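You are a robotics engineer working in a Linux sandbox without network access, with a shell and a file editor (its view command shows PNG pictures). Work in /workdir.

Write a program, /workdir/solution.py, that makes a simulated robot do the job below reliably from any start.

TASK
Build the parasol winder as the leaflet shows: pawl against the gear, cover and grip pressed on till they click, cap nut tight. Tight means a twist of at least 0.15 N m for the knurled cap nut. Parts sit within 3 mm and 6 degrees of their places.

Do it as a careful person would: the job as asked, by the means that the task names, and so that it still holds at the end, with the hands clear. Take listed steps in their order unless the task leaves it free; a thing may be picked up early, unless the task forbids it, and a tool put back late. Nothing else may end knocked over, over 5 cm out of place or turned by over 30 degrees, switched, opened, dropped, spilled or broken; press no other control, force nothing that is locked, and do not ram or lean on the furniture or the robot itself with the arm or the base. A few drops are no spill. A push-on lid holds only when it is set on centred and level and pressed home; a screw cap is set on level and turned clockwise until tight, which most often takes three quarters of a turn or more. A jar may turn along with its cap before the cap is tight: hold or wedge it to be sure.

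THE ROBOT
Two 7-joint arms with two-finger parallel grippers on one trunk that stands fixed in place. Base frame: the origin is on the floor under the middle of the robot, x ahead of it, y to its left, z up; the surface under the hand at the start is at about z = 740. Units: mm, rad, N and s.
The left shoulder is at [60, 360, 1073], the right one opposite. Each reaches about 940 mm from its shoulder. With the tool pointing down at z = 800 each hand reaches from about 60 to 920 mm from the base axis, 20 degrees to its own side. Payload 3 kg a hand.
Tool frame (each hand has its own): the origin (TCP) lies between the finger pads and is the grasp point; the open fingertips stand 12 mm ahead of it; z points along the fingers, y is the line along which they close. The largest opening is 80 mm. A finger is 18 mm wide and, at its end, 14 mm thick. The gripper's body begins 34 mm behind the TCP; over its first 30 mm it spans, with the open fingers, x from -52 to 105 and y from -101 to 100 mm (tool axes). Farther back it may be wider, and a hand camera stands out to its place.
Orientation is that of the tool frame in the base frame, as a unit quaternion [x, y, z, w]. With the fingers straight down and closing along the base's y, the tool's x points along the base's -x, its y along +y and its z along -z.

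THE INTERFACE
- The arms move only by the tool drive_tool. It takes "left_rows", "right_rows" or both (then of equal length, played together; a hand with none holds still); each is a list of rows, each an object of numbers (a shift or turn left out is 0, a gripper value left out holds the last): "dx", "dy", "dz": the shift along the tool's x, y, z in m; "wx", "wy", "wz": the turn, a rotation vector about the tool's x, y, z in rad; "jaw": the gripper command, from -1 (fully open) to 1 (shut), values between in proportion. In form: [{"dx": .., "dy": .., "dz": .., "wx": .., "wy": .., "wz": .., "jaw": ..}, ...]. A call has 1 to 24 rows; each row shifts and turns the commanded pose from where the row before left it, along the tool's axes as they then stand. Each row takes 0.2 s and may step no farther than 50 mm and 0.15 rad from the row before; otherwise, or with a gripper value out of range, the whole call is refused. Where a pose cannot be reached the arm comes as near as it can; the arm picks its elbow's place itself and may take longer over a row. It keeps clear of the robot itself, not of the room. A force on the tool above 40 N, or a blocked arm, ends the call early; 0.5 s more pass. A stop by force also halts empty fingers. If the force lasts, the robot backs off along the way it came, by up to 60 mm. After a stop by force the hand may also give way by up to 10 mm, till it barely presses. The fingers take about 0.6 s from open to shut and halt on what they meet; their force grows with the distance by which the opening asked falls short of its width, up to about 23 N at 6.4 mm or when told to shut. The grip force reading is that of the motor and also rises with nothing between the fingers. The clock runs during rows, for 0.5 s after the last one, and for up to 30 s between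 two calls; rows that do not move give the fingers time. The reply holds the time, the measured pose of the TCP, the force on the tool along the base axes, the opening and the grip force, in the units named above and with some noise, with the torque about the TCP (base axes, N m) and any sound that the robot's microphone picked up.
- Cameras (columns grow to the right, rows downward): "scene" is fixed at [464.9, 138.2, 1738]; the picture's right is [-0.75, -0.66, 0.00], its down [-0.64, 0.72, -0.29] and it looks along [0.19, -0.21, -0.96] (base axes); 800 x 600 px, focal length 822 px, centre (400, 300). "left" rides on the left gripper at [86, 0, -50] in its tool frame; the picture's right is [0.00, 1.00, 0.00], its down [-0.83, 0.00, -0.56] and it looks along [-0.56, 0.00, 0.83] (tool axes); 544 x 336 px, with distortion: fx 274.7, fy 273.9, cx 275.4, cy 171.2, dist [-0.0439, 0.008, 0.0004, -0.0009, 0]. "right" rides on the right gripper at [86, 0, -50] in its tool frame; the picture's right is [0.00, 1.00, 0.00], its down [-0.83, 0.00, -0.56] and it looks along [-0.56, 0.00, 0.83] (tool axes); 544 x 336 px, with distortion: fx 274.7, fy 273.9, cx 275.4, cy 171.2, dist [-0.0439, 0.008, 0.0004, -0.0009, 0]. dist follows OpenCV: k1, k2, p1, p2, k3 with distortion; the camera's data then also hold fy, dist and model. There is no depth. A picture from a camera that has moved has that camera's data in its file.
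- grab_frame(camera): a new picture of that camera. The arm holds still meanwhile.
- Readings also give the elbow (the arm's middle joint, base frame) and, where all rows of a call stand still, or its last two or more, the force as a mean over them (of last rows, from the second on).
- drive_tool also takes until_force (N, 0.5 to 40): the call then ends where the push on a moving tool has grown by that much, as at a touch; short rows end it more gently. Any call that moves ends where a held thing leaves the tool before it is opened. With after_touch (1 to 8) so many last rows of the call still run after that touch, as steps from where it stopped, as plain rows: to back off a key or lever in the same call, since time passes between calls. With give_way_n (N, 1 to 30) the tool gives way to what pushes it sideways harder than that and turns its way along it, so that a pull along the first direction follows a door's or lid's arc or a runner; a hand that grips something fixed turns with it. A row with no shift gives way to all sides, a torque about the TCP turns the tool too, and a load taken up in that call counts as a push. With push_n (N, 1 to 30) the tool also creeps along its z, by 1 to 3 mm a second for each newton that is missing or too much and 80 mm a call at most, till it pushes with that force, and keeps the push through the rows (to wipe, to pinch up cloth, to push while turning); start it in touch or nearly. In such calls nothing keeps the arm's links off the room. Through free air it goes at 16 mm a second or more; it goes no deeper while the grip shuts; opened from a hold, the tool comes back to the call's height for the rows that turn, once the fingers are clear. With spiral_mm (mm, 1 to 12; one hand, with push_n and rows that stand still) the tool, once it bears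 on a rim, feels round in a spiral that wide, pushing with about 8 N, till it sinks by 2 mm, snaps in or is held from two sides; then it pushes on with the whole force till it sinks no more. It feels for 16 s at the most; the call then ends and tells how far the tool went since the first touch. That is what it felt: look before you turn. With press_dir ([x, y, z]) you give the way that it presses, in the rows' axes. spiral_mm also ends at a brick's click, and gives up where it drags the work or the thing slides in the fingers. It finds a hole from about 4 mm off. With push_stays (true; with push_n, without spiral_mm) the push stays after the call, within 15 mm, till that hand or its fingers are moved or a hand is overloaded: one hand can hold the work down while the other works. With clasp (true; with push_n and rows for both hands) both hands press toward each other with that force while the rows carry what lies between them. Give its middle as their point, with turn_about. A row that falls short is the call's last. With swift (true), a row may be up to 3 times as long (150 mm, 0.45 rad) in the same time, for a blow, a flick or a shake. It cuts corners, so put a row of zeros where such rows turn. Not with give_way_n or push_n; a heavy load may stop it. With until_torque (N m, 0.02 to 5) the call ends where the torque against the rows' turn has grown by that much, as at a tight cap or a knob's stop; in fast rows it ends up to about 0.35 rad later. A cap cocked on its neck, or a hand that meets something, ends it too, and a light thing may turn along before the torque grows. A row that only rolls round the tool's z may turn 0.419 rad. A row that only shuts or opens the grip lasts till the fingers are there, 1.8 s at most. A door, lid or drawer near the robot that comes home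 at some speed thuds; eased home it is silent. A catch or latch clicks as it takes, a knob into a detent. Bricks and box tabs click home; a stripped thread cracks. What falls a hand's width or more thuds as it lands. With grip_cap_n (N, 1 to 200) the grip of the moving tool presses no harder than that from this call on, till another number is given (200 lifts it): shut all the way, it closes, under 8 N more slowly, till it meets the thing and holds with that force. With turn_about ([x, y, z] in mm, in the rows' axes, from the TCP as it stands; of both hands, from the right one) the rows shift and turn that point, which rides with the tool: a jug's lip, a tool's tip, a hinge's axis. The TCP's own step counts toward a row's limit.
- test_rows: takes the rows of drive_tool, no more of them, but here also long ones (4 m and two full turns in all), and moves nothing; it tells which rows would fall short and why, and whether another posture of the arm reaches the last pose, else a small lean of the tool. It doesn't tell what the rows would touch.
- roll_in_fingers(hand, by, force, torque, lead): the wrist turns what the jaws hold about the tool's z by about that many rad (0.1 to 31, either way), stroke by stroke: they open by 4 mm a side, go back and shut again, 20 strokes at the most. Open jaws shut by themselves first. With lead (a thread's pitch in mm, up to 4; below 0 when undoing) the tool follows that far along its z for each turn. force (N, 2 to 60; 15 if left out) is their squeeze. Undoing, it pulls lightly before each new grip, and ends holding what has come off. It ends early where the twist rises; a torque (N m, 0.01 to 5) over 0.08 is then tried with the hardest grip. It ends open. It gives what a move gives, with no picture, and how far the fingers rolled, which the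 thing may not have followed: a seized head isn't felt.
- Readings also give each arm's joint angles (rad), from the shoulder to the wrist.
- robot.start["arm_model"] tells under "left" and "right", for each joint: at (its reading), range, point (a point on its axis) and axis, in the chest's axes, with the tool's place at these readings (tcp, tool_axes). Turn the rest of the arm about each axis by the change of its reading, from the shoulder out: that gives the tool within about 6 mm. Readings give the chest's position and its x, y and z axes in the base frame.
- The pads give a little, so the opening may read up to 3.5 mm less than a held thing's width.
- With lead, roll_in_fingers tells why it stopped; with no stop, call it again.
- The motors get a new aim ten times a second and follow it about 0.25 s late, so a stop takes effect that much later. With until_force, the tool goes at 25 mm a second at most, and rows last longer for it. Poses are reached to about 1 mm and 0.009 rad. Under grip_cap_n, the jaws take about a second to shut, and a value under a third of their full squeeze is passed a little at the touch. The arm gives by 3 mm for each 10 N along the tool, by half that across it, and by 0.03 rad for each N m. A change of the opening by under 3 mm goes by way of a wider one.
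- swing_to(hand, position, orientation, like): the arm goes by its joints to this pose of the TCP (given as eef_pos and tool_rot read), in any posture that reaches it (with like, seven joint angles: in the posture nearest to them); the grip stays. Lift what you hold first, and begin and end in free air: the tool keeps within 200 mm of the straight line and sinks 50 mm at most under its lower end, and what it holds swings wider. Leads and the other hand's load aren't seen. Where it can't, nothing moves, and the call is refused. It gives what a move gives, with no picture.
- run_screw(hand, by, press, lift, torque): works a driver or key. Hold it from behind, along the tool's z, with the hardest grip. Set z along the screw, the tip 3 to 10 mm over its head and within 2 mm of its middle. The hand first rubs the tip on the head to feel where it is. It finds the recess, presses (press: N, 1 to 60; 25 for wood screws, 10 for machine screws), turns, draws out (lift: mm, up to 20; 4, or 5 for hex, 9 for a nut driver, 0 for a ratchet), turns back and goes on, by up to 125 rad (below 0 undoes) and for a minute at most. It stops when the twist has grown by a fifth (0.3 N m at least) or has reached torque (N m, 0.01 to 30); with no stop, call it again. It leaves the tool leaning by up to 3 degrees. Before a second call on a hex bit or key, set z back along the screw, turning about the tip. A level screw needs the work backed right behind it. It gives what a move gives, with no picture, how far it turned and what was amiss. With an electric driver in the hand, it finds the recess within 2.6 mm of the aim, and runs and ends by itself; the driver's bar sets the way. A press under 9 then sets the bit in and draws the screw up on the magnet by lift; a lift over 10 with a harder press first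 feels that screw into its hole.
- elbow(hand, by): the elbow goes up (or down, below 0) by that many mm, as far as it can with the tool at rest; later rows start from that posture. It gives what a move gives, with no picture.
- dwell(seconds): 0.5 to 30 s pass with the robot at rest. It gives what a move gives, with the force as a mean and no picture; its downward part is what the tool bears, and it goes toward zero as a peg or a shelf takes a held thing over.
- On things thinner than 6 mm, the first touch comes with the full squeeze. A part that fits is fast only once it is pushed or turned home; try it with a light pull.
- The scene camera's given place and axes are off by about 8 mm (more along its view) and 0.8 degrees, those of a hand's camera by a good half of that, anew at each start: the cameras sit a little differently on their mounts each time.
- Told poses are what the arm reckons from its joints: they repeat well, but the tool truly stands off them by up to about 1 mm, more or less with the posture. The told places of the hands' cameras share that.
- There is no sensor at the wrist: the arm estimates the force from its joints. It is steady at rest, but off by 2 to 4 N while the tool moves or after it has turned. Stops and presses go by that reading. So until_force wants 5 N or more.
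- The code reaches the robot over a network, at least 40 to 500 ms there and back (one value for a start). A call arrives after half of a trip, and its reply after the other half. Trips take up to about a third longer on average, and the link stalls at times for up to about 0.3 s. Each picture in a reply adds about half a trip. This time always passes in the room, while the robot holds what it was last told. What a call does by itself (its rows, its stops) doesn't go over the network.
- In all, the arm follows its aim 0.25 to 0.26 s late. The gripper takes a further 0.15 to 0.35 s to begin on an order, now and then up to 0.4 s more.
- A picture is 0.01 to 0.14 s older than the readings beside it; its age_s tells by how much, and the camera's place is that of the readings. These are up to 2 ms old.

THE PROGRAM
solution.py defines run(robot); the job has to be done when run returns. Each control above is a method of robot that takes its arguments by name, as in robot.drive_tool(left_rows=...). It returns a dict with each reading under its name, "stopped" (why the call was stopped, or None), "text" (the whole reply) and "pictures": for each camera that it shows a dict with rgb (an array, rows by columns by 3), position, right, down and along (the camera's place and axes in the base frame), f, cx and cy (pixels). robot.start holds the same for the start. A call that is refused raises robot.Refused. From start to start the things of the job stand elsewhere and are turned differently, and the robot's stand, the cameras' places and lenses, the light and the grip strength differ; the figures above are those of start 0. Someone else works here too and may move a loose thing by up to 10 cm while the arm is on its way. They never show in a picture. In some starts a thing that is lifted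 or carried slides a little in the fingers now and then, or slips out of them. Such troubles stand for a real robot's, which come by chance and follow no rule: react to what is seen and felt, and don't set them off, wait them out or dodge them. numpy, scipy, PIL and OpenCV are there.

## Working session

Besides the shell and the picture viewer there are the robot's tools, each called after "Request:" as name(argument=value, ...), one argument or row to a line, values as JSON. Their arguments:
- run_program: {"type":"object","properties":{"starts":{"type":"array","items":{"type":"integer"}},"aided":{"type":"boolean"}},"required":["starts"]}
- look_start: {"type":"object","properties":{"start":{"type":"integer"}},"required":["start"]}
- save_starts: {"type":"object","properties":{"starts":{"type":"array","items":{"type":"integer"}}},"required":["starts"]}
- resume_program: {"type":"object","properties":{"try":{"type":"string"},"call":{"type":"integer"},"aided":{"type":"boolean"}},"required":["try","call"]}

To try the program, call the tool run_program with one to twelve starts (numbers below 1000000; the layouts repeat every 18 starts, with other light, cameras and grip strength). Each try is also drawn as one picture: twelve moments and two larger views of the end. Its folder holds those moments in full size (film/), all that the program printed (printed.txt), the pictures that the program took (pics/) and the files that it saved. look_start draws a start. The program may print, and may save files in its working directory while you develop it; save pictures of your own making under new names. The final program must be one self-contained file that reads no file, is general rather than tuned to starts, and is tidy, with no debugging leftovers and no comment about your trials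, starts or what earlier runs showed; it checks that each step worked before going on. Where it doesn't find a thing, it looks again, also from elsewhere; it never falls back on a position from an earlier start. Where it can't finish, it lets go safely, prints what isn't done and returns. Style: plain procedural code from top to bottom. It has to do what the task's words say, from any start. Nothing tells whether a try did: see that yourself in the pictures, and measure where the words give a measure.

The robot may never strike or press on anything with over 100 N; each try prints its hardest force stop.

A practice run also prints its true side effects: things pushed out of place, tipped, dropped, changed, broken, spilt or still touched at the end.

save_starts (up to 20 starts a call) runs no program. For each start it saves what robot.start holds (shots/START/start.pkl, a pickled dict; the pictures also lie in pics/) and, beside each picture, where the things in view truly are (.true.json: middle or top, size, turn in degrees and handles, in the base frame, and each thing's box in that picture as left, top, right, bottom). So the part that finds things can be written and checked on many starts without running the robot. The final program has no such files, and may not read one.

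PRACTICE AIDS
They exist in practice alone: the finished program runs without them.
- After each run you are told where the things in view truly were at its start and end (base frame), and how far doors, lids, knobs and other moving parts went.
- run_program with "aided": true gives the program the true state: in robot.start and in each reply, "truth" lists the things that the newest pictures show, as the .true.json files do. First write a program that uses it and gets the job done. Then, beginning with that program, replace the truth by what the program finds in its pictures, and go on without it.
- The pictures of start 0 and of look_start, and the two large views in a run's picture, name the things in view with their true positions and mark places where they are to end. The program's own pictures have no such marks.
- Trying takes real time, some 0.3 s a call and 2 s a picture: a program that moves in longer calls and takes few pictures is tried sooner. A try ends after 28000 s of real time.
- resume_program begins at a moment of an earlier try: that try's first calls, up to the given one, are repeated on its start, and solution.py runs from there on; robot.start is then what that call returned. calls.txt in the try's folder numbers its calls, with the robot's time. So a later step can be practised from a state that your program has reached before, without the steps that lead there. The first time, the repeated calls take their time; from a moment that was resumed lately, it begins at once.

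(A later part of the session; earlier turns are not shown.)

Request:
run_program(
  starts=[12,7,11,2,5,13],
  aided=true,
)

```text
start 12: the program ran to its end; ended at 1136 s after 644 calls; force stops 0; side effects: none; picture: runs/009_start12/film.png
truly, at the start (base frame, mm): small white bush middle [478.0, 60.0, 749.0], turned -148.0 degrees; winder spindle middle [479.0, -152.0, 782.0], turned -176.0 degrees; cord spool middle [476.0, -43.0, 749.0], turned 9.0 degrees; brass ratchet gear middle [538.0, -240.0, 755.0], turned -110.0 degrees; spacer sleeve middle [526.0, 145.0, 758.0], turned -180.0 degrees; crank arm middle [739.0, 20.0, 765.0], turned -104.0 degrees; red pawl middle [607.0, -262.0, 755.0], turned -168.0 degrees; beige winder cover middle [718.0, 232.0, 772.0], turned 88.0 degrees; knurled cap nut middle [700.0, -105.0, 759.0], turned 87.0 degrees; grey crank grip middle [720.0, -275.0, 770.0], turned 90.0 degrees; winder housing middle [610.0, -30.0, 798.0], turned -90.0 degrees; winder job board middle [645.0, -30.0, 755.0], turned -90.0 degrees
truly, at the end (base frame, mm): winder spindle middle [610.0, -11.0, 840.0], turned -151.0 degrees; spacer sleeve middle [611.0, -11.0, 851.0], turned 139.0 degrees; crank arm middle [610.0, -40.0, 871.0], turned -91.0 degrees; beige winder cover middle [610.0, -30.0, 829.0], turned -90.0 degrees; knurled cap nut middle [701.0, -105.0, 759.0], turned 85.0 degrees; grey crank grip middle [720.0, -275.0, 770.0], turned 90.0 degrees

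start 7: the program ran to its end; ended at 1538 s after 677 calls; force stops 0; side effects: none; picture: runs/009_start7/film.png
truly, at the start (base frame, mm): small white bush middle [686.0, 346.0, 749.0], turned 180.0 degrees; winder spindle middle [653.0, -324.0, 782.0], turned 86.0 degrees; cord spool middle [689.0, 293.0, 760.0], turned 122.0 degrees; brass ratchet gear middle [426.0, -156.0, 744.0], turned 108.0 degrees; spacer sleeve middle [774.0, -35.0, 758.0], turned -59.0 degrees; crank arm middle [768.0, 61.0, 765.0], turned -71.0 degrees; red pawl middle [696.0, -192.0, 755.0], turned 51.0 degrees; beige winder cover middle [791.0, 197.0, 772.0], turned 101.0 degrees; knurled cap nut middle [733.0, -137.0, 759.0], turned -28.0 degrees; grey crank grip middle [748.0, -203.0, 770.0], turned 140.0 degrees; winder housing middle [660.0, 20.0, 798.0], turned -90.0 degrees; winder job board middle [695.0, 20.0, 755.0], turned -90.0 degrees
truly, at the end (base frame, mm): winder spindle middle [662.0, 38.0, 840.0], turned 147.0 degrees; spacer sleeve middle [661.0, 38.0, 851.0], turned -126.0 degrees; crank arm middle [663.0, 9.0, 871.0], turned -87.0 degrees; beige winder cover middle [661.0, 20.0, 830.0], turned -90.0 degrees; knurled cap nut middle [662.0, 38.0, 882.0], turned 160.0 degrees; grey crank grip middle [665.0, -22.0, 886.0], turned 135.0 degrees

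start 11: the program ran to its end; ended at 1296 s after 583 calls; force stops 0; side effects: none; picture: runs/009_start11/film.png
truly, at the start (base frame, mm): small white bush middle [572.0, 284.0, 760.0], turned 84.0 degrees; winder spindle middle [555.0, -129.0, 793.0], turned 75.0 degrees; cord spool middle [545.0, 353.0, 760.0], turned 39.0 degrees; brass ratchet gear middle [595.0, -214.0, 755.0], turned -53.0 degrees; spacer sleeve middle [476.0, 266.0, 747.0], turned 92.0 degrees; crank arm middle [742.0, 132.0, 765.0], turned -158.0 degrees; red pawl middle [674.0, -183.0, 755.0], turned -147.0 degrees; beige winder cover middle [734.0, 319.0, 772.0], turned 63.0 degrees; knurled cap nut middle [650.0, -90.0, 759.0], turned 90.0 degrees; grey crank grip middle [758.0, -178.0, 770.0], turned -110.0 degrees; winder housing middle [610.0, 70.0, 798.0], turned -90.0 degrees; winder job board middle [645.0, 70.0, 755.0], turned -90.0 degrees
truly, at the end (base frame, mm): spacer sleeve middle [612.0, 88.0, 851.0], turned 75.0 degrees; crank arm middle [611.0, 60.0, 872.0], turned -92.0 degrees; beige winder cover middle [611.0, 70.0, 829.0], turned -90.0 degrees; knurled cap nut middle [612.0, 88.0, 882.0], turned -2.0 degrees; grey crank grip middle [758.0, -178.0, 770.0], turned -110.0 degrees; winder housing middle [611.0, 70.0, 798.0], turned -90.0 degrees; winder job board middle [645.0, 70.0, 755.0], turned -90.0 degrees

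start 2: the program ran to its end; ended at 586 s after 298 calls; force stops 0; side effects: none; picture: runs/009_start2/film.png
truly, at the start (base frame, mm): small white bush middle [713.0, 289.0, 749.0], turned -120.0 degrees; winder spindle middle [841.0, 31.0, 793.0], turned 101.0 degrees; cord spool middle [725.0, 211.0, 760.0], turned 124.0 degrees; brass ratchet gear middle [665.0, -275.0, 755.0], turned 90.0 degrees; spacer sleeve middle [610.0, -47.0, 751.0], turned 93.0 degrees; crank arm middle [840.0, -32.0, 765.0], turned -38.0 degrees; red pawl middle [798.0, -243.0, 755.0], turned -55.0 degrees; beige winder cover middle [851.0, 191.0, 772.0], turned -80.0 degrees; knurled cap nut middle [717.0, -219.0, 759.0], turned -150.0 degrees; grey crank grip middle [836.0, -309.0, 770.0], turned 178.0 degrees; winder housing middle [710.0, -30.0, 798.0], turned -90.0 degrees; winder job board middle [745.0, -30.0, 755.0], turned -90.0 degrees
truly, at the end (base frame, mm): small white bush middle [710.0, -12.0, 805.0], turned -154.0 degrees; winder spindle middle [711.0, -11.0, 840.0], turned -148.0 degrees; cord spool middle [711.0, -12.0, 827.0], turned 94.0 degrees; brass ratchet gear middle [711.0, -11.0, 840.0], turned 93.0 degrees; spacer sleeve middle [523.0, 1.0, 747.0], turned -135.0 degrees; crank arm middle [840.0, -32.0, 765.0], turned -38.0 degrees; red pawl middle [717.0, -44.0, 840.0], turned 122.0 degrees; beige winder cover middle [851.0, 191.0, 772.0], turned -80.0 degrees; knurled cap nut middle [717.0, -219.0, 759.0], turned -150.0 degrees; grey crank grip middle [836.0, -309.0, 770.0], turned 178.0 degrees

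start 5: the program ran to its end; ended at 612 s after 311 calls; force stops 0; side effects: none; picture: runs/009_start5/film.png
truly, at the start (base frame, mm): small white bush middle [776.0, -103.0, 760.0], turned 128.0 degrees; winder spindle middle [553.0, -254.0, 782.0], turned 166.0 degrees; cord spool middle [636.0, 279.0, 757.0], turned -96.0 degrees; brass ratchet gear middle [457.0, -176.0, 744.0], turned -173.0 degrees; spacer sleeve middle [830.0, -127.0, 752.0], turned -91.0 degrees; crank arm middle [802.0, -199.0, 765.0], turned 157.0 degrees; red pawl middle [675.0, -252.0, 755.0], turned -161.0 degrees; beige winder cover middle [786.0, 182.0, 772.0], turned 94.0 degrees; knurled cap nut middle [680.0, -165.0, 759.0], turned -143.0 degrees; grey crank grip middle [737.0, -286.0, 770.0], turned -155.0 degrees; winder housing middle [660.0, -30.0, 798.0], turned -90.0 degrees; winder job board middle [695.0, -30.0, 755.0], turned -90.0 degrees
truly, at the end (base frame, mm): small white bush middle [660.0, -11.0, 805.0], turned 85.0 degrees; winder spindle middle [659.0, -11.0, 840.0], turned -151.0 degrees; cord spool middle [659.0, -11.0, 827.0], turned -151.0 degrees; brass ratchet gear middle [659.0, -11.0, 840.0], turned -151.0 degrees; spacer sleeve middle [830.0, -127.0, 752.0], turned -91.0 degrees; crank arm middle [459.0, 1.0, 754.0], turned -151.0 degrees; red pawl middle [670.0, -43.0, 845.0], turned 100.0 degrees; beige winder cover middle [786.0, 182.0, 772.0], turned 94.0 degrees; knurled cap nut middle [490.0, -120.0, 748.0], turned -175.0 degrees; grey crank grip middle [737.0, -286.0, 770.0], turned -155.0 degrees

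start 13: the program ran to its end; ended at 526 s after 286 calls; force stops 0; side effects: none; picture: runs/009_start13/film.png
truly, at the start (base frame, mm): small white bush middle [716.0, 298.0, 760.0], turned -38.0 degrees; winder spindle middle [718.0, 119.0, 793.0], turned 98.0 degrees; cord spool middle [725.0, 53.0, 760.0], turned 119.0 degrees; brass ratchet gear middle [428.0, -177.0, 744.0], turned -152.0 degrees; spacer sleeve middle [781.0, 173.0, 752.0], turned 57.0 degrees; crank arm middle [486.0, -36.0, 760.0], turned 151.0 degrees; red pawl middle [637.0, -262.0, 755.0], turned -51.0 degrees; beige winder cover middle [720.0, 210.0, 772.0], turned -90.0 degrees; knurled cap nut middle [532.0, -151.0, 759.0], turned 152.0 degrees; grey crank grip middle [682.0, -207.0, 770.0], turned 167.0 degrees; winder housing middle [610.0, 20.0, 798.0], turned -90.0 degrees; winder job board middle [645.0, 20.0, 755.0], turned -90.0 degrees
truly, at the end (base frame, mm): winder spindle middle [610.0, 39.0, 840.0], turned 89.0 degrees; cord spool middle [610.0, 39.0, 827.0], turned -151.0 degrees; brass ratchet gear middle [610.0, 39.0, 840.0], turned -150.0 degrees; spacer sleeve middle [781.0, 173.0, 752.0], turned 57.0 degrees; crank arm middle [486.0, -36.0, 760.0], turned 151.0 degrees; red pawl middle [617.0, 7.0, 840.0], turned 124.0 degrees; beige winder cover middle [720.0, 210.0, 772.0], turned -90.0 degrees; knurled cap nut middle [532.0, -151.0, 759.0], turned 152.0 degrees; grey crank grip middle [682.0, -207.0, 770.0], turned 167.0 degrees
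```

```bash
cd /workdir; cat > dev/show <<'E'
#!/bin/bash
grep -v '^$' runs/$1/printed.txt | sed -E "s/stopped in row [0-9]+ \((left|right) hand\): //g; s/the force on the tool changed by as much as was asked[^']*/TOUCH/; s/it sank and bears again[^']*/SANK/; s/the (left|right) tool went since the first touch/went/; s/'//g"
E
chmod +x dev/show; dev/show 009_start7 | sed -n '/== nut/,$p' | cut -c1-260; echo; dev/show 009_start11 | sed -n '/== nut/,$p' | tail -22| cut -c1-260;  dev/show 009_start12 | sed -n '/== nut/,$p' | head -20| cut -c1-260
```

```text
== nut call 457 t 874.4
search nut 0.36 [156.7 74. 7.1] yaw 98.4 lean [-0. -0.] <nut 157,73 z0 y62 t0>
pick nut right z 14.0 pitch 0.0 yaws 152.0 54.0 open 14
picked [ 0.2 -0.1 -0.7] [-0. -0. 0.1] w 24.5 ag 0.48
inhand [-0.6 -0.6 0.2] [ 0. 0.4 -3.7] ag 0.34 [-19.1 0.1 143.7] yaw 4.2 lean [-0.4 0.2] <nut -19,0 z143 y337 t0>
# 479 [attempt, insert] r [-19.6 0.8 145.2] F [-0.3 2.5 1.1] w 24.5 [TOUCH]
nut <nut -18,1 z130 y335 t0> <crank 10,1 z104 y1 t3> <spindle -19,0 z47 y240 t0>
# 492 [attempt, tighten_nut] l [-17.7 0.6 141.8] F [-2.6 -1. -0.6] w 38.8 [fingers rolled: 1.885, strokes: 2] Fr [-1.2 0.2 -0.9] M [ 0.27 -0.29 -0.26]
nut <nut -18,1 z130 y227 t0> <crank 10,1 z104 y1 t3> <spindle -19,1 z47 y240 t0>
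# 496 [attempt, tighten_nut] l [-18.2 0.2 141.7] F [-0.9 -2.3 1.2] w 40.2 [fingers rolled: 1.885, strokes: 2] Fr [-1.8 -0.3 -1.7] M [ 0.41 0.02 -0.2 ]
nut <nut -18,0 z130 y121 t0> <crank 10,0 z105 y1 t2> <spindle -18,0 z47 y240 t0>
# 500 [attempt, tighten_nut] l [-18. 1.3 141.2] F [-0.6 -1.5 1.1] w 38.8 [fingers rolled: 1.885, strokes: 2] Fr [-0.3 0.4 1.5] M [ 0.33 0. -0.18]
nut <nut -18,1 z129 y14 t0> <crank 10,1 z105 y0 t2> <spindle -19,1 z47 y238 t0>
# 504 [attempt, tighten_nut] l [-18.1 0.5 140.9] F [-0.9 -2. 2.5] w 40.2 [fingers rolled: 1.885, strokes: 2] Fr [ 1.3 -1.3 0.6] M [ 0.31 -0.03 -0.22]
nut <nut -18,0 z129 y267 t1> <crank 10,1 z105 y1 t2> <spindle -19,0 z47 y238 t1>
# 508 [attempt, tighten_nut] l [-18. 0.9 140.1] F [ 0. -1.8 1.1] w 39.9 [fingers rolled: 1.885, strokes: 2] Fr [-2.1 1.2 -0.5] M [ 0.18 0.05 -0.16]
nut <nut -18,0 z128 y162 t1> <crank 10,1 z105 y1 t2> <spindle -19,1 z47 y237 t1>
# 512 [attempt, tighten_nut] l [-18.1 0.5 140.3] F [-1.8 -2.6 -0.3] w 39.5 [fingers rolled: 1.885, strokes: 2] Fr [-0.2 -0.5 -0.5] M [ 0.52 -0.15 -0.18]
nut <nut -18,1 z128 y56 t1> <crank 10,1 z105 y0 t2> <spindle -18,1 z47 y237 t1>
# 516 [attempt, tighten_nut] l [-18.4 0.6 140.2] F [-0.6 -2.1 1.9] w 38.8 [fingers rolled: 1.885, strokes: 2] Fr [-0.7 -0.4 2.4] M [ 0.44 0.19 -0.21]
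nut <nut -18,0 z128 y310 t1> <crank 11,1 z105 y1 t2> <spindle -18,1 z47 y237 t1>
# 520 [attempt, tighten_nut] l [-17.9 1.8 139.4] F [-1. -2.7 1.2] w 39.2 [fingers rolled: 1.885, strokes: 2] Fr [-1.3 -0.9 0.7] M [ 0.28 -0.02 -0.25]
nut <nut -18,1 z127 y203 t0> <crank 11,1 z105 y0 t1> <spindle -18,1 z47 y237 t0>
# 524 [attempt, tighten_nut] l [-17.9 0.8 139.4] F [ 0.4 -2.5 0.8] w 39.2 [fingers rolled: 1.885, strokes: 2] Fr [-1. -2.4 0.5] M [ 0.34 0.07 -0.17]
nut <nut -18,1 z127 y97 t1> <crank 11,1 z105 y0 t1> <spindle -18,1 z47 y237 t1>
# 528 [attempt, tighten_nut] l [-18.2 0.5 139. ] F [-0.8 -2.2 1.4] w 40.2 [fingers rolled: 1.885, strokes: 2] Fr [-1.3 -0.6 0.2] M [ 0.35 0. -0.27]
nut <nut -18,0 z126 y350 t1> <crank 11,1 z105 y1 t2> <spindle -18,1 z47 y238 t1>
# 532 [attempt, tighten_nut] l [-17.8 1.4 137.6] F [-0.8 -1.8 0.8] w 40.2 [fingers rolled: 1.885, strokes: 2] Fr [-1.2 -0.1 0.3] M [ 0.3 0.02 -0.18]
nut <nut -18,1 z126 y244 t0> <crank 11,1 z106 y0 t1> <spindle -18,1 z47 y236 t0>
# 536 [attempt, tighten_nut] l [-17.8 1.4 136.8] F [ 0.1 -2.7 0.5] w 38.8 [fingers rolled: 1.885, strokes: 2] Fr [-0.6 -0.7 1.5] M [ 0.46 0.06 -0.3 ]
nut <nut -18,1 z126 y137 t0> <crank 11,1 z106 y0 t1> <spindle -18,1 z47 y237 t0>
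# 540 [attempt, tighten_nut] l [-18.2 1. 138.1] F [-1.5 -2.5 0.5] w 39.5 [fingers rolled: 1.885, strokes: 2] Fr [0.7 0.1 0.9] M [ 0.37 -0.09 -0.25]
nut <nut -18,0 z125 y31 t1> <crank 11,1 z105 y1 t1> <spindle -18,0 z47 y237 t1>
# 544 [attempt, tighten_nut] l [-18.5 1. 136. ] F [-0.3 -0.9 -0.2] w 38.8 [fingers rolled: 1.885, strokes: 2] Fr [ 0.6 0.9 -0.1] M [ 0.38 0.02 -0.21]
nut <nut -18,0 z125 y284 t0> <crank 11,1 z106 y1 t1> <spindle -18,0 z47 y238 t0>
# 548 [attempt, tighten_nut] l [-17.8 0.4 137.6] F [-1.3 -1.3 1.4] w 40.2 [fingers rolled: 1.885, strokes: 2] Fr [ 0.1 0.4 -1.7] M [ 0.22 0.02 -0.25]
nut <nut -18,0 z125 y177 t0> <crank 11,1 z106 y1 t1> <spindle -18,1 z47 y236 t0>
# 552 [attempt, tighten_nut] l [-18. 0.7 136.7] F [-0.4 -4.1 2.2] w 38.8 [fingers rolled: 1.885, strokes: 2] Fr [-2.3 -1.9 0.2] M [ 0.62 -0.12 -0.2 ]
nut <nut -18,0 z124 y71 t1> <crank 11,1 z106 y1 t1> <spindle -18,1 z47 y236 t1>
# 556 [attempt, tighten_nut] l [-18.2 1.6 136.5] F [-0.8 -1.5 0.9] w 40.2 [fingers rolled: 1.885, strokes: 2] Fr [ 0.8 -1.9 0.3] M [ 0.29 0.07 -0.18]
nut <nut -18,1 z124 y324 t0> <crank 11,1 z106 y0 t1> <spindle -18,1 z47 y236 t0>
# 560 [attempt, tighten_nut] l [-18.3 1.6 136.4] F [-0.1 -1.2 1.6] w 40.2 [fingers rolled: 1.885, strokes: 2] Fr [-0.2 -1.6 0.3] M [ 0.27 0.21 -0.17]
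nut <nut -18,1 z124 y217 t0> <crank 11,1 z106 y0 t1> <spindle -18,1 z47 y236 t0>
# 564 [attempt, tighten_nut] l [-18.4 0.8 136.3] F [ 0.3 -0.9 1.5] w 40.2 [fingers rolled: 1.885, strokes: 2] Fr [ 0.3 -1.3 -0.1] M [ 0.3 0.07 -0.3 ]
nut <nut -18,0 z123 y110 t0> <crank 11,1 z106 y1 t1> <spindle -18,1 z47 y236 t0>
# 568 [attempt, tighten_nut] l [-17.8 1.1 134.6] F [-0.2 -2.2 0.7] w 39.5 [fingers rolled: 1.885, strokes: 2] Fr [-0.6 -1.3 0.1] M [ 0.35 0.07 -0.05]
nut <nut -18,1 z123 y2 t1> <crank 11,1 z106 y0 t1> <spindle -18,1 z47 y235 t0>
# 572 [attempt, tighten_nut] l [-17.9 1.8 134.1] F [-1.1 -1.8 0.5] w 39.2 [fingers rolled: 1.885, strokes: 2] Fr [-2.1 -0.2 -0.5] M [ 0.36 0.02 -0.19]
nut <nut -18,2 z122 y263 t1> <crank 11,2 z106 y359 t1> <spindle -18,2 z47 y234 t1>
# 576 [attempt, tighten_nut] l [-18.2 4. 134.2] F [-0.6 -2.3 0. ] w 39.9 [fingers rolled: 1.885, strokes: 2] Fr [-1.9 0.6 -2.6] M [ 0.5 0.09 -0.28]
nut <nut -17,2 z122 y257 t1> <crank 11,2 z106 y359 t1> <spindle -18,2 z47 y233 t1>
# 580 [attempt, tighten_nut] l [-18.6 4.6 133.6] F [-0.4 -2. 1.8] w 39.9 [fingers rolled: 1.885, strokes: 2] Fr [-3. 0. -1.6] M [ 0.35 -0.03 -0.33]
nut <nut -17,2 z122 y256 t1> <crank 11,2 z105 y359 t1> <spindle -18,2 z47 y233 t1>
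# 584 [attempt, tighten_nut] l [-17.7 5.4 134.9] F [-2. -1.5 0.7] w 39.9 [fingers rolled: 1.885, strokes: 2] Fr [-0.3 -0.2 -0.4] M [ 0.43 -0.03 -0.17]
nut <nut -17,1 z122 y255 t1> <crank 12,1 z105 y359 t1> <spindle -17,1 z47 y233 t1>
# 588 [attempt, tighten_nut] l [-19.2 5.8 134.9] F [-1.2 -0.5 1. ] w 39.9 [fingers rolled: 1.885, strokes: 2] Fr [ 1.1 -3.3 -1.3] M [ 0.05 -0.03 -0.28]
nut <nut -17,1 z122 y255 t1> <crank 12,0 z105 y359 t1> <spindle -17,1 z47 y234 t1>
# 592 [attempt, tighten_nut] l [-18.6 7.6 134.1] F [-1.6 -1.5 1.3] w 39.9 [fingers rolled: 1.885, strokes: 2] Fr [ 0.4 -0.1 0. ] M [ 0.42 -0.01 -0.18]
nut <nut -16,1 z122 y253 t1> <crank 12,1 z105 y359 t1> <spindle -17,1 z47 y233 t1>
# 596 [attempt, tighten_nut] l [-19.1 6.9 134.7] F [-1.8 -0.9 2.3] w 39.9 [fingers rolled: 1.885, strokes: 2] Fr [ 0.1 -1. 0.5] M [ 0.13 -0.08 -0.05]
nut <nut -16,1 z122 y252 t1> <crank 12,1 z105 y359 t1> <spindle -17,1 z47 y233 t1>
# 600 [attempt, tighten_nut] l [-18.5 6.9 134.5] F [-1.1 -3. 0. ] w 39.9 [fingers rolled: 1.885, strokes: 2] Fr [ 0.1 -0.8 0.6] M [ 0.29 0.09 -0.2 ]
nut <nut -16,1 z122 y250 t1> <crank 12,1 z105 y359 t1> <spindle -17,1 z47 y233 t1>
# 604 [attempt, tighten_nut] l [-18.5 6.5 134. ] F [-1.7 -2.4 0.4] w 40.2 [fingers rolled: 1.885, strokes: 2] Fr [-1.5 0.7 -0.9] M [ 0.34 -0.07 -0.17]
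nut <nut -16,1 z122 y250 t2> <crank 12,1 z105 y359 t2> <spindle -17,1 z47 y233 t2>
# 608 [attempt, tighten_nut] l [-18.2 6.8 133.9] F [-1.1 -1.8 0.9] w 40.2 [fingers rolled: 1.885, strokes: 2] Fr [-1.2 0.2 1.5] M [ 0.3 0. -0.14]
nut <nut -16,2 z122 y249 t2> <crank 12,1 z105 y358 t2> <spindle -17,1 z47 y233 t2>
# 612 [attempt, tighten_nut] l [-19.2 7.3 133.4] F [-0.4 -2.2 1.9] w 39.2 [fingers rolled: 1.885, strokes: 2] Fr [ 0.3 -0.3 -0.5] M [ 0.36 0.17 -0.2 ]
nut <nut -16,2 z122 y248 t2> <crank 12,1 z105 y359 t2> <spindle -17,1 z47 y233 t2>
# 616 [attempt, tighten_nut] l [-18.2 4.8 134.9] F [-0.8 -0.3 1. ] w 39.2 [fingers rolled: 1.885, strokes: 3] Fr [-0.5 1.2 0.8] M [ 0.27 0.19 -0.3 ]
nut <nut -16,2 z122 y247 t2> <crank 12,1 z104 y358 t2> <spindle -17,1 z47 y233 t2>
# 620 [attempt, tighten_nut] l [-18.6 7.3 133.4] F [-2.8 -0.3 0.5] w 39.2 [fingers rolled: 1.885, strokes: 2] Fr [ 0.2 -0.7 0.2] M [ 0.17 0.01 -0.18]
nut <nut -16,2 z122 y246 t2> <crank 12,1 z104 y358 t2> <spindle -17,2 z47 y233 t2>
# 624 [attempt, tighten_nut] l [-18.8 5.9 135.1] F [-0.8 -0.8 -0.7] w 39.5 [fingers rolled: 1.885, strokes: 3] Fr [ 1. -0.3 1.1] M [ 0.13 -0.03 -0.14]
nut <nut -16,2 z122 y245 t2> <crank 12,1 z104 y358 t2> <spindle -17,2 z47 y232 t2>
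CHECK nut 0.4 [-17.8 1.7 123.4] yaw -5.2 lean [0.4 0.9] ag 0.47 <nut -18,1 z123 y246 t0> [-19. 0.4 121.9] yaw -179.3 lean [0.3 0.4] <spindle -18,1 z47 y233 t0>
== grip call 642 t 1456.4
search grip 0.31 [222.5 90. 17.6] yaw 92.9 lean [-0. -0.1] <grip 223,87 z0 y230 t0>
pick grip right z 26.0 pitch 0.0 yaws 63.0 60.0 open 14
picked [-0.6 -0.5 -0.6] [-0.3 -0.1 -0.1] w 21.3 ag 0.33
inhand [ 1.3 -0.6 1.3] [-0.1 -0.2 0.1] ag 0.26 [ 44.3 -1.5 145.9] yaw 90.1 lean [-0.1 -0.1] <grip 42,-1 z148 y226 t0>
# 663 [attempt, insert] r [ 40.7 1.7 157.5] F [ 0.5 -1.1 -0.9] w 21.3 [TOUCH]
!! MOVED crank arm [662.0, 10.0, 872.0] [663.0, 6.0, 870.0] 4 call 664 [attempt, insert, press]
!! MOVED knurled cap nut [662.0, 39.0, 882.0] [663.0, 34.0, 882.0] 4 call 664 [attempt, insert, press]
# 664 [insert, press] r [ 46.3 3.1 138. ] F [ 1.2 -5.8 7.9] w 21.3 [went: [0.8, -5.1, -4.3], heard: snap, pop]
# 665 [attempt, press] r [ 47.1 5.3 137. ] F [-0.8 -8.9 24.6] w 21.3 []
CHECK grip -1.1 [ 43.1 2.1 115.9] yaw 90.3 lean [-0.6 3.6] ag 0.44 <grip 42,4 z116 y225 t1> [-19. 0.4 121.9] yaw -179.3 lean [0.3 0.4] <spindle -18,1 z47 y237 t1>
END [bush, spindle, spool, gear, pawl, spacer, cover, crank, nut, grip] <bush -19,1 z45 y286 t0> <spindle -18,1 z47 y237 t1> <spool -19,1 z67 y175 t1> <gear -18,1 z85 y171 t0> <pawl 13,7 z85 y210 t0> <spacer -18,0 z93 y324 t1> <cover -0,0 z57 y0 t0> <crank 11,

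# 561 [survey, travel] l [-221.4 139.9 179. ] F [ 1. -0.1 -0.2] w 79.6 [hardest press of base, trunk or arm so far: 33 N, stops so far: 4]
# 562 [survey, look] r [ 488.9 -209.8 248.9] F [3.8 1.8 1. ] w 38.2 [hardest press of base, trunk or arm so far: 33 N, stops so far: 4]
# 564 [survey, travel] l [-21.3 139.4 178.9] F [1.4 1.1 0.1] w 79.6 [hardest press of base, trunk or arm so far: 33 N, stops so far: 4]
# 565 [survey, look] r [ 489.2 -210. 248.8] F [5.3 3. 0.6] w 38.2 [hardest press of base, trunk or arm so far: 33 N, stops so far: 4]
# 567 [survey, travel] l [-21.4 30.2 179.1] F [0.6 0.6 0.3] w 79.6 [hardest press of base, trunk or arm so far: 33 N, stops so far: 4]
# 568 [survey, look] r [ 488.8 -209.8 248.9] F [3.7 2. 0.2] w 38.2 [hardest press of base, trunk or arm so far: 33 N, stops so far: 4]
# 570 [survey, travel] l [ -21.2 -110.1 178.1] F [1.1 0.8 0.2] w 79.6 [hardest press of base, trunk or arm so far: 33 N, stops so far: 4]
# 571 [survey, look] r [ 489. -209.9 248.8] F [5.6 1.5 0.5] w 38.2 [hardest press of base, trunk or arm so far: 33 N, stops so far: 4]
# 573 [survey, travel] l [ -20.5 -250.3 178.7] F [1.5 1. 0.2] w 79.6 [hardest press of base, trunk or arm so far: 33 N, stops so far: 4]
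# 574 [survey, look] r [ 488.9 -209.8 248.8] F [3.7 3. 0.6] w 38.2 [hardest press of base, trunk or arm so far: 33 N, stops so far: 4]
# 576 [survey, travel] l [-122.2 -241.3 211.6] F [0.6 0.1 0.4] w 79.6 [the left forearm leant on something, up to 121 N, hardest press of base, trunk or arm so far: 120 N, stops so far: 5, the arm was blocked; the commanded pose is now the measured one]
Trying again: the left hand did not get where it should.
# 577 [let_go] l [-122. -240.9 211.5] F [0.7 0.2 0. ] w 79.6 [the left forearm leant on something, up to 6 N, hardest press of base, trunk or arm so far: 120 N, stops so far: 5]
# 578 [let_go, rise] l [-119.6 -241.5 235.8] F [ 1.8 0.4 -0.6] w 79.6 [the left forearm leant on something, up to 39 N, hardest press of base, trunk or arm so far: 120 N, stops so far: 5]
# 579 [let_go, rise] l [-119.9 -242.5 236.2] F [ 2.2 -0.7 -0.1] w 79.6 [the left forearm leant on something, up to 42 N, hardest press of base, trunk or arm so far: 120 N, stops so far: 6, the arm was blocked (forearm on something outside); the commanded pose 
# 580 [let_go] r [ 488.8 -209.4 249.5] F [5. 1.6 0. ] w 45.4 [the left forearm leant on something, up to 32 N, hardest press of base, trunk or arm so far: 120 N, stops so far: 7, the arm was blocked (forearm on something outside); the commanded pose is now th]
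# 581 [let_go, rise] r [ 488.1 -209.2 274.5] F [4.5 2.4 0.5] w 45.4 [hardest press of base, trunk or arm so far: 120 N, stops so far: 7]
# 582 [let_go, rise] r [ 488.6 -209.4 274.3] F [4.7 2.3 0.4] w 45.4 [hardest press of base, trunk or arm so far: 120 N, stops so far: 7]
Not done: the nut could not be fitted.
# 583 [travel] l [-121.3 -241.7 236.2] F [ 2.4 -0.9 1.4] w 79.6 [the left forearm leant on something, up to 12 N, hardest press of base, trunk or arm so far: 120 N, stops so far: 8, the arm was blocked (forearm on something outside); the commanded pose is now 
Traceback (most recent call last): File "solution.py", line 1225, in run try: _run(robot) ~~~~^^^^^^^ File "solution.py", line 1169, in run park(hand) ~~~~^^^^^^ File "solution.py", line 879, in park travel(hand, pose) ~~~~~~^^^^^^^^^^^^ File "solution.py", li
END [bush, spindle, spool, gear, pawl, spacer, cover, crank] <bush -19,1 z45 y165 t0> <spindle -18,1 z47 y173 t0> <spool -19,1 z67 y111 t0> <gear -18,1 z85 y49 t0> <pawl 14,6 z85 y220 t0> <spacer -18,1 z93 y165 t0> <cover -0,0 z56 y0 t0> <crank 10,0 z107 y358 
== nut call 574 t 1015.7
# 575 [locate, travel] l [-392.4 -183.3 240. ] F [0.1 0. 0.6] w 79.8 [the left forearm leant on something, up to 55 N, hardest press of base, trunk or arm so far: 32 N, stops so far: 1, the arm was blocked (forearm on something outside); the commanded pose is 
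Trying again: the left hand did not get where it should.
# 576 [let_go] l [-392.2 -183.4 240. ] F [0.3 0.3 1.6] w 79.8 [hardest press of base, trunk or arm so far: 32 N, stops so far: 1]
# 577 [let_go, rise] l [-393. -183.5 265.7] F [-0.3 -0.4 -0.1] w 79.8 [hardest press of base, trunk or arm so far: 32 N, stops so far: 1]
# 578 [let_go, rise] l [-393. -183.5 265.6] F [ 0. -0.1 0.6] w 79.8 [hardest press of base, trunk or arm so far: 32 N, stops so far: 1]
# 579 [let_go] r [ 389.5 -213.1 249.5] F [-0.3 -0.1 1.3] w 79.8 [hardest press of base, trunk or arm so far: 32 N, stops so far: 1]
# 580 [let_go, rise] r [ 389.6 -213.8 274.9] F [-1.7 -0.1 -0.7] w 79.8 [hardest press of base, trunk or arm so far: 32 N, stops so far: 1]
# 581 [let_go, rise] r [ 389.6 -213.7 274.8] F [-1.8 -0.3 -0.6] w 79.8 [hardest press of base, trunk or arm so far: 32 N, stops so far: 1]
== nut call 581 t 1030.5
# 582 [locate, travel] l [-435.6 -203.7 251.2] F [-0.5 0.3 0.1] w 79.8 [the left forearm leant on something, up to 43 N, hardest press of base, trunk or arm so far: 42 N, stops so far: 2, the arm was blocked; the commanded pose is now the measured one]
Trying again: the left hand did not get where it should.
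# 583 [let_go] l [-435.2 -203.8 251.2] F [-0.7 0.6 0.6] w 79.8 [hardest press of base, trunk or arm so far: 42 N, stops so far: 2]
# 584 [let_go, rise] l [-435.9 -203.9 275.8] F [0.5 0.8 0. ] w 79.8 [hardest press of base, trunk or arm so far: 42 N, stops so far: 2]
# 585 [let_go, rise] l [-435.8 -203.9 275.8] F [0.7 1.4 0.1] w 79.8 [hardest press of base, trunk or arm so far: 42 N, stops so far: 2]
# 586 [let_go] r [ 389.6 -213.7 274.8] F [-0.7 -0.1 1. ] w 79.8 [hardest press of base, trunk or arm so far: 42 N, stops so far: 2]
# 587 [let_go, rise] r [ 389.4 -213.8 299.5] F [-2.6 0.6 -1.2] w 79.8 [hardest press of base, trunk or arm so far: 42 N, stops so far: 2]
# 588 [let_go, rise] r [ 389.4 -213.8 299.5] F [-2.4 0.5 -1.4] w 79.8 [hardest press of base, trunk or arm so far: 42 N, stops so far: 2]
== nut call 588 t 1042.2
# 589 [locate, travel] l [-450.1 -209.2 249.5] F [-0.5 0.3 0.1] w 79.8 [hardest press of base, trunk or arm so far: 42 N, stops so far: 2]
```

```bash
cd /workdir; ls; ls dev; wc -l dev/p*.py dev/dbg.py; cat dev/p1*.py dev/p2*.py
```

```text
dev
pics
runs
shots
solution.py
start0
base0.py
calib.pkl
common.py
dbg.py
e1.py
e2.py
e3.py
e4.py
e5.py
meas.py
p1_geom.py
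p2_shapes.py
p3_vis.py
p4_move.py
p5_find.py
p6_plan.py
p7_work.py
partsA.pkl
partsB.pkl
show
sub.py
t1.py
t2.py
t3.py
t4.py
why.py
  126 dev/p1_geom.py
   58 dev/p2_shapes.py
  167 dev/p3_vis.py
  132 dev/p4_move.py
  223 dev/p5_find.py
  144 dev/p6_plan.py
  319 dev/p7_work.py
   59 dev/dbg.py
 1228 total
"""Builds the parasol winder: bush, spindle, spool, gear, pawl, spacer, cover, crank, nut, grip.

Lengths are in mm and angles in rad. A pose is a 4x4 matrix. Each part's own frame has its origin
at the foot of its bore, with z up the bore. Parts are found by matching their edges in the
pictures of the hand cameras, which are first calibrated on the housing.
"""
import cv2
import numpy as np
from scipy import ndimage, spatial
from scipy.spatial.transform import Rotation

# ---------------------------------------------------------------- poses

UP = np.array([0.0, 0.0, 1.0])
inv = np.linalg.inv
norm = np.linalg.norm


def frame(place=(0, 0, 0), axes=np.eye(3)):
    pose = np.eye(4)
    pose[:3, :3], pose[:3, 3] = axes, place
    return pose


def shift(x=0.0, y=0.0, z=0.0):
    return frame((x, y, z))


def turn(x=0.0, y=0.0, z=0.0):
    return frame(axes=cv2.Rodrigues(np.array([x, y, z], float))[0])


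def turn_of(pose):
    return Rotation.from_matrix(pose[:3, :3]).as_rotvec()


def carry(pose, points):
    return np.asarray(points, float) @ pose[:3, :3].T + pose[:3, 3]


def about(point, motion):
    return shift(*point) @ motion @ inv(shift(*point))


def yaw_of(pose):
    return np.arctan2(pose[1, 0], pose[0, 0])


def tilt_of(pose):
    return np.arccos(np.clip(pose[2, 2], -1, 1))


def wrap(angle, period=2 * np.pi):
    return (angle + period / 2) % period - period / 2


def between(a, b, share):
    axes = (a @ turn(*(share * turn_of(inv(a) @ b))))[:3, :3]
    return frame(a[:3, 3] + share * (b[:3, 3] - a[:3, 3]), axes)


# ---------------------------------------------------------------- shapes

def ring(radius, corners=36, x=0.0, y=0.0, start=0.0):
    angle = start + np.arange(corners) * 2 * np.pi / corners
    return np.c_[x + radius * np.cos(angle), y + radius * np.sin(angle)]


def slab(length, width, x=0.0, y=0.0):
    return np.array([[1, 1], [-1, 1], [-1, -1], [1, -1]]) * [length / 2, width / 2] + [x, y]


def star(*rings):
    return np.stack(rings, 1).reshape(-1, 2)


def inside(shape, points):
    cell = np.rint((points[..., :2] - shape["corner"]) / shape["grain"]).astype(int)
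    column = np.clip(cell[..., 0], 0, shape["top"].shape[1] - 1)
    row = np.clip(cell[..., 1], 0, shape["top"].shape[0] - 1)
    return (points[..., 2] > shape["bottom"][row, column]) & (points[..., 2] < shape["top"][row, column])


def prism_edges(outline, low, high, side, spacing):
    """Rows of: point, tangent, the normals of the two faces that meet there, and 1 if they meet smoothly."""
    rows = []
    along = np.c_[np.roll(outline, -1, 0) - outline, np.zeros(len(outline))]
    length = norm(along, axis=1)
    along /= length[:, None]
    outward = side * np.cross(along, UP)
    for i, corner in enumerate(outline):
        count = max(1, round(length[i] / spacing))
        for share in (np.arange(count) + 0.5) / count:
            point = corner + share * length[i] * along[i, :2]
            rows.append([*point, high, *along[i], *outward[i], *UP, 0])
            rows.append([*point, low, *along[i], *outward[i], *-UP, 0])
        count = round((high - low) / spacing) if side > 0 else 0
        for share in (np.arange(count) + 0.5) / max(count, 1):
            smooth = outward[i] @ outward[i - 1] > 0.8
            rows.append([*corner, low + share * (high - low), *UP, *outward[i], *outward[i - 1], smooth])
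    return rows


def build_shape(solids, holes=(), spacing=1.2, grain=0.2):
    """A thing made of upright prisms (outline, low, high): its height maps and its edge points."""
    corners = np.vstack([np.c_[outline, np.full(len(outline), z)] for outline, *levels in solids for z in levels])
    corner = corners[:, :2].min(0) - 2
    size = np.ceil((corners[:, :2].max(0) + 2 - corner) / grain).astype(int)[::-1]
    bottom, top = np.full(size, 1e3), np.full(size, -1e3)
    rows = []
    for side, prisms in ((1, solids), (-1, holes)):
        for outline, low, high in prisms:
            cells = np.rint((outline - corner) / grain * 16).astype(np.int32)
            area = cv2.fillPoly(np.zeros(size, np.uint8), [cells], 1, shift=4) > 0
            if side > 0:
                bottom[area], top[area] = np.minimum(bottom[area], low), np.maximum(top[area], high)
            else:
                top[area] = low
            rows += prism_edges(outline, low, high, side, spacing)
    shape = {"corner": corner, "grain": grain, "bottom": bottom, "top": top, "solids": solids, "corners": corners,
             "middle": (corners.min(0) + corners.max(0)) / 2, "span": norm(np.ptp(corners, axis=0))}
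    rows = np.array(rows)
    level = rows[:, 5] == 0
    beside = rows[:, :3] + 2 * grain * (rows[:, 6:9] + np.where(level, -1, 1)[:, None] * rows[:, 9:12])
    shape["edges"] = rows[~inside(shape, beside)]
    return shape


HEX_BORE = ring(6.65, 6)
SHAPES = {
    "bush": build_shape([(ring(8), 0, 11.7), (ring(12.1), 11.7, 18.6)], [(ring(5.3), 0, 18.6)]),
    "spindle": build_shape([(ring(4.9, 20), 0, 16), (ring(11.1), 16, 19), (ring(6.35, 6), 19, 74),
                            (ring(4.05, 20), 74, 83.2)]),
    "spool": build_shape([(ring(19.1, 90), 0, 2.2), (ring(17, 90), 2.2, 15.6), (ring(19.1, 90), 15.6, 18)],
                         [(HEX_BORE, 0, 18)]),
    "gear": build_shape([(star(ring(17.7, 12, start=-0.105), ring(20.45, 12)), 0, 8)], [(HEX_BORE, 0, 8)]),
    "pawl": build_shape([(ring(7), 0, 8.7), (np.array([[22.5, 1.3], [3.4, 5.5], [3.4, -5.5], [22.5, -1.3]]), 0, 8.7)],
                        [(ring(3.25, 20), 0, 8.7)]),
    "spacer": build_shape([(ring(11.6), 0, 13.6)], [(ring(6.8), 0, 13.6)]),
    "cover": build_shape([(slab(109.4, 57.4, 18), 0, 42.6)], [(ring(12.5), 39, 42.6)], 2.0, 0.3),
    "crank": build_shape([(ring(12), 0, 16), (slab(52, 13, 34), 0, 9.7), (ring(9, 30, 60.3), 0, 10),
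                          (ring(4.05, 20, 60.3), 10, 27.2)], [(HEX_BORE, 0, 16)]),
    "nut": build_shape([(star(ring(12.1, 10, start=-0.314), ring(13.4, 10, start=-0.07), ring(13.4, 10, start=0.07)),
                         0, 10.2), (ring(10.7), 10.2, 13.8)]),
    "grip": build_shape([(ring(9.9), 0, 6.5), (ring(10.9), 6.5, 37.6)]),
    "housing": build_shape(
        [(slab(200, 110), 0, 11.8), (slab(110, 58), 11.8, 56), (ring(8.1, 30, 20, 11), 56, 85.4),
         (ring(2.9, 20, 20, 11), 85.4, 94.5), (ring(2, 12, 15.6, -6), 56, 92.5)]
        + [(ring(5.7, 6, x, y, np.pi / 6), 11.8, 14.8) for x in (-86.6, 86.6) for y in (-43.4, 43.4)],
        [(ring(8.3, 36, -18), 44, 56)], 3.0, 0.3),
    "pole": build_shape([(slab(210, 39), 12, 43), (slab(210, 26), 12, 52), (slab(108, 56), 12, 59),
                         (slab(32, 62, 78), 12, 30), (slab(32, 62, -78), 12, 30)], (), 4.0, 0.5),
    "blocks": build_shape([(slab(30, 30, -160, -40), 0, 20), (slab(30, 30, 160, -40), 0, 20)], (), 3.0, 0.5),
    "board": build_shape([(slab(600, 250, 0, 35), -10.6, 0)], (), 4.0, 0.5),
    "leaflet": build_shape([(slab(420, 297, 0, 154.5), 0, 0.1), (slab(124, 68.5, 118, 52.8), 0, 0.1)], (), 6.0, 1.0),
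}
FIXED = ("housing", "pole", "blocks", "board")
ORDER = ("bush", "spindle", "spool", "gear", "pawl", "spacer", "cover", "crank", "nut", "grip")
TABLE_HEIGHT = 740.0
BOARD_THICKNESS = 10.6
LEAFLET_SLOPE = 1.10

# How many times a part looks the same in a full turn about its bore; 0 for round ones.
FOLDS = {"bush": 0, "spindle": 6, "spool": 6, "gear": 6, "pawl": 1,
         "spacer": 0, "cover": 1, "crank": 1, "nut": 10, "grip": 0}
# The turns about its own x in which a toppled part comes to rest.
TOPPLED = {"bush": (1.23, np.pi), "spindle": (1.67,), "spool": (1.57,), "gear": (np.pi,), "pawl": (),
           "spacer": (1.57,), "cover": (), "crank": (), "nut": (1.57,), "grip": (1.57,)}
# Warmth, greenness and brightness against the grey table.
COLOURS = {"cover": (0.3, 0.05, 0.05), "spool": (-0.78, -0.02, -0.35), "gear": (1.15, 0.33, -0.55),
           "pawl": (1.05, -0.35, -0.5), "crank": (0.22, -0.03, -0.7), "nut": (0, 0, -0.95), "bush": (0.09, 0.02, 0.17),
           "spindle": (0.02, 0.03, -0.35), "grip": (0, 0, -0.26), "spacer": (0.02, 0.02, -0.3)}


def finger_boxes(width):
    """Both fingers as boxes (low corner, high corner) in the tool frame."""
    boxes = np.array([[(-9, 0, -8), (9, 14, 12)], [(-10, 6, -19), (10, 21, -8)], [(-11, 11, -38), (11, 27, -19)]], float)
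    boxes[:, :, 1] += width / 2
    return np.vstack([boxes, np.sort(boxes * [1, -1, 1], axis=1)])


def box_corners(boxes):
    picks = np.array(list(np.ndindex(2, 2, 2)))
    return boxes[:, picks, np.arange(3)]
```

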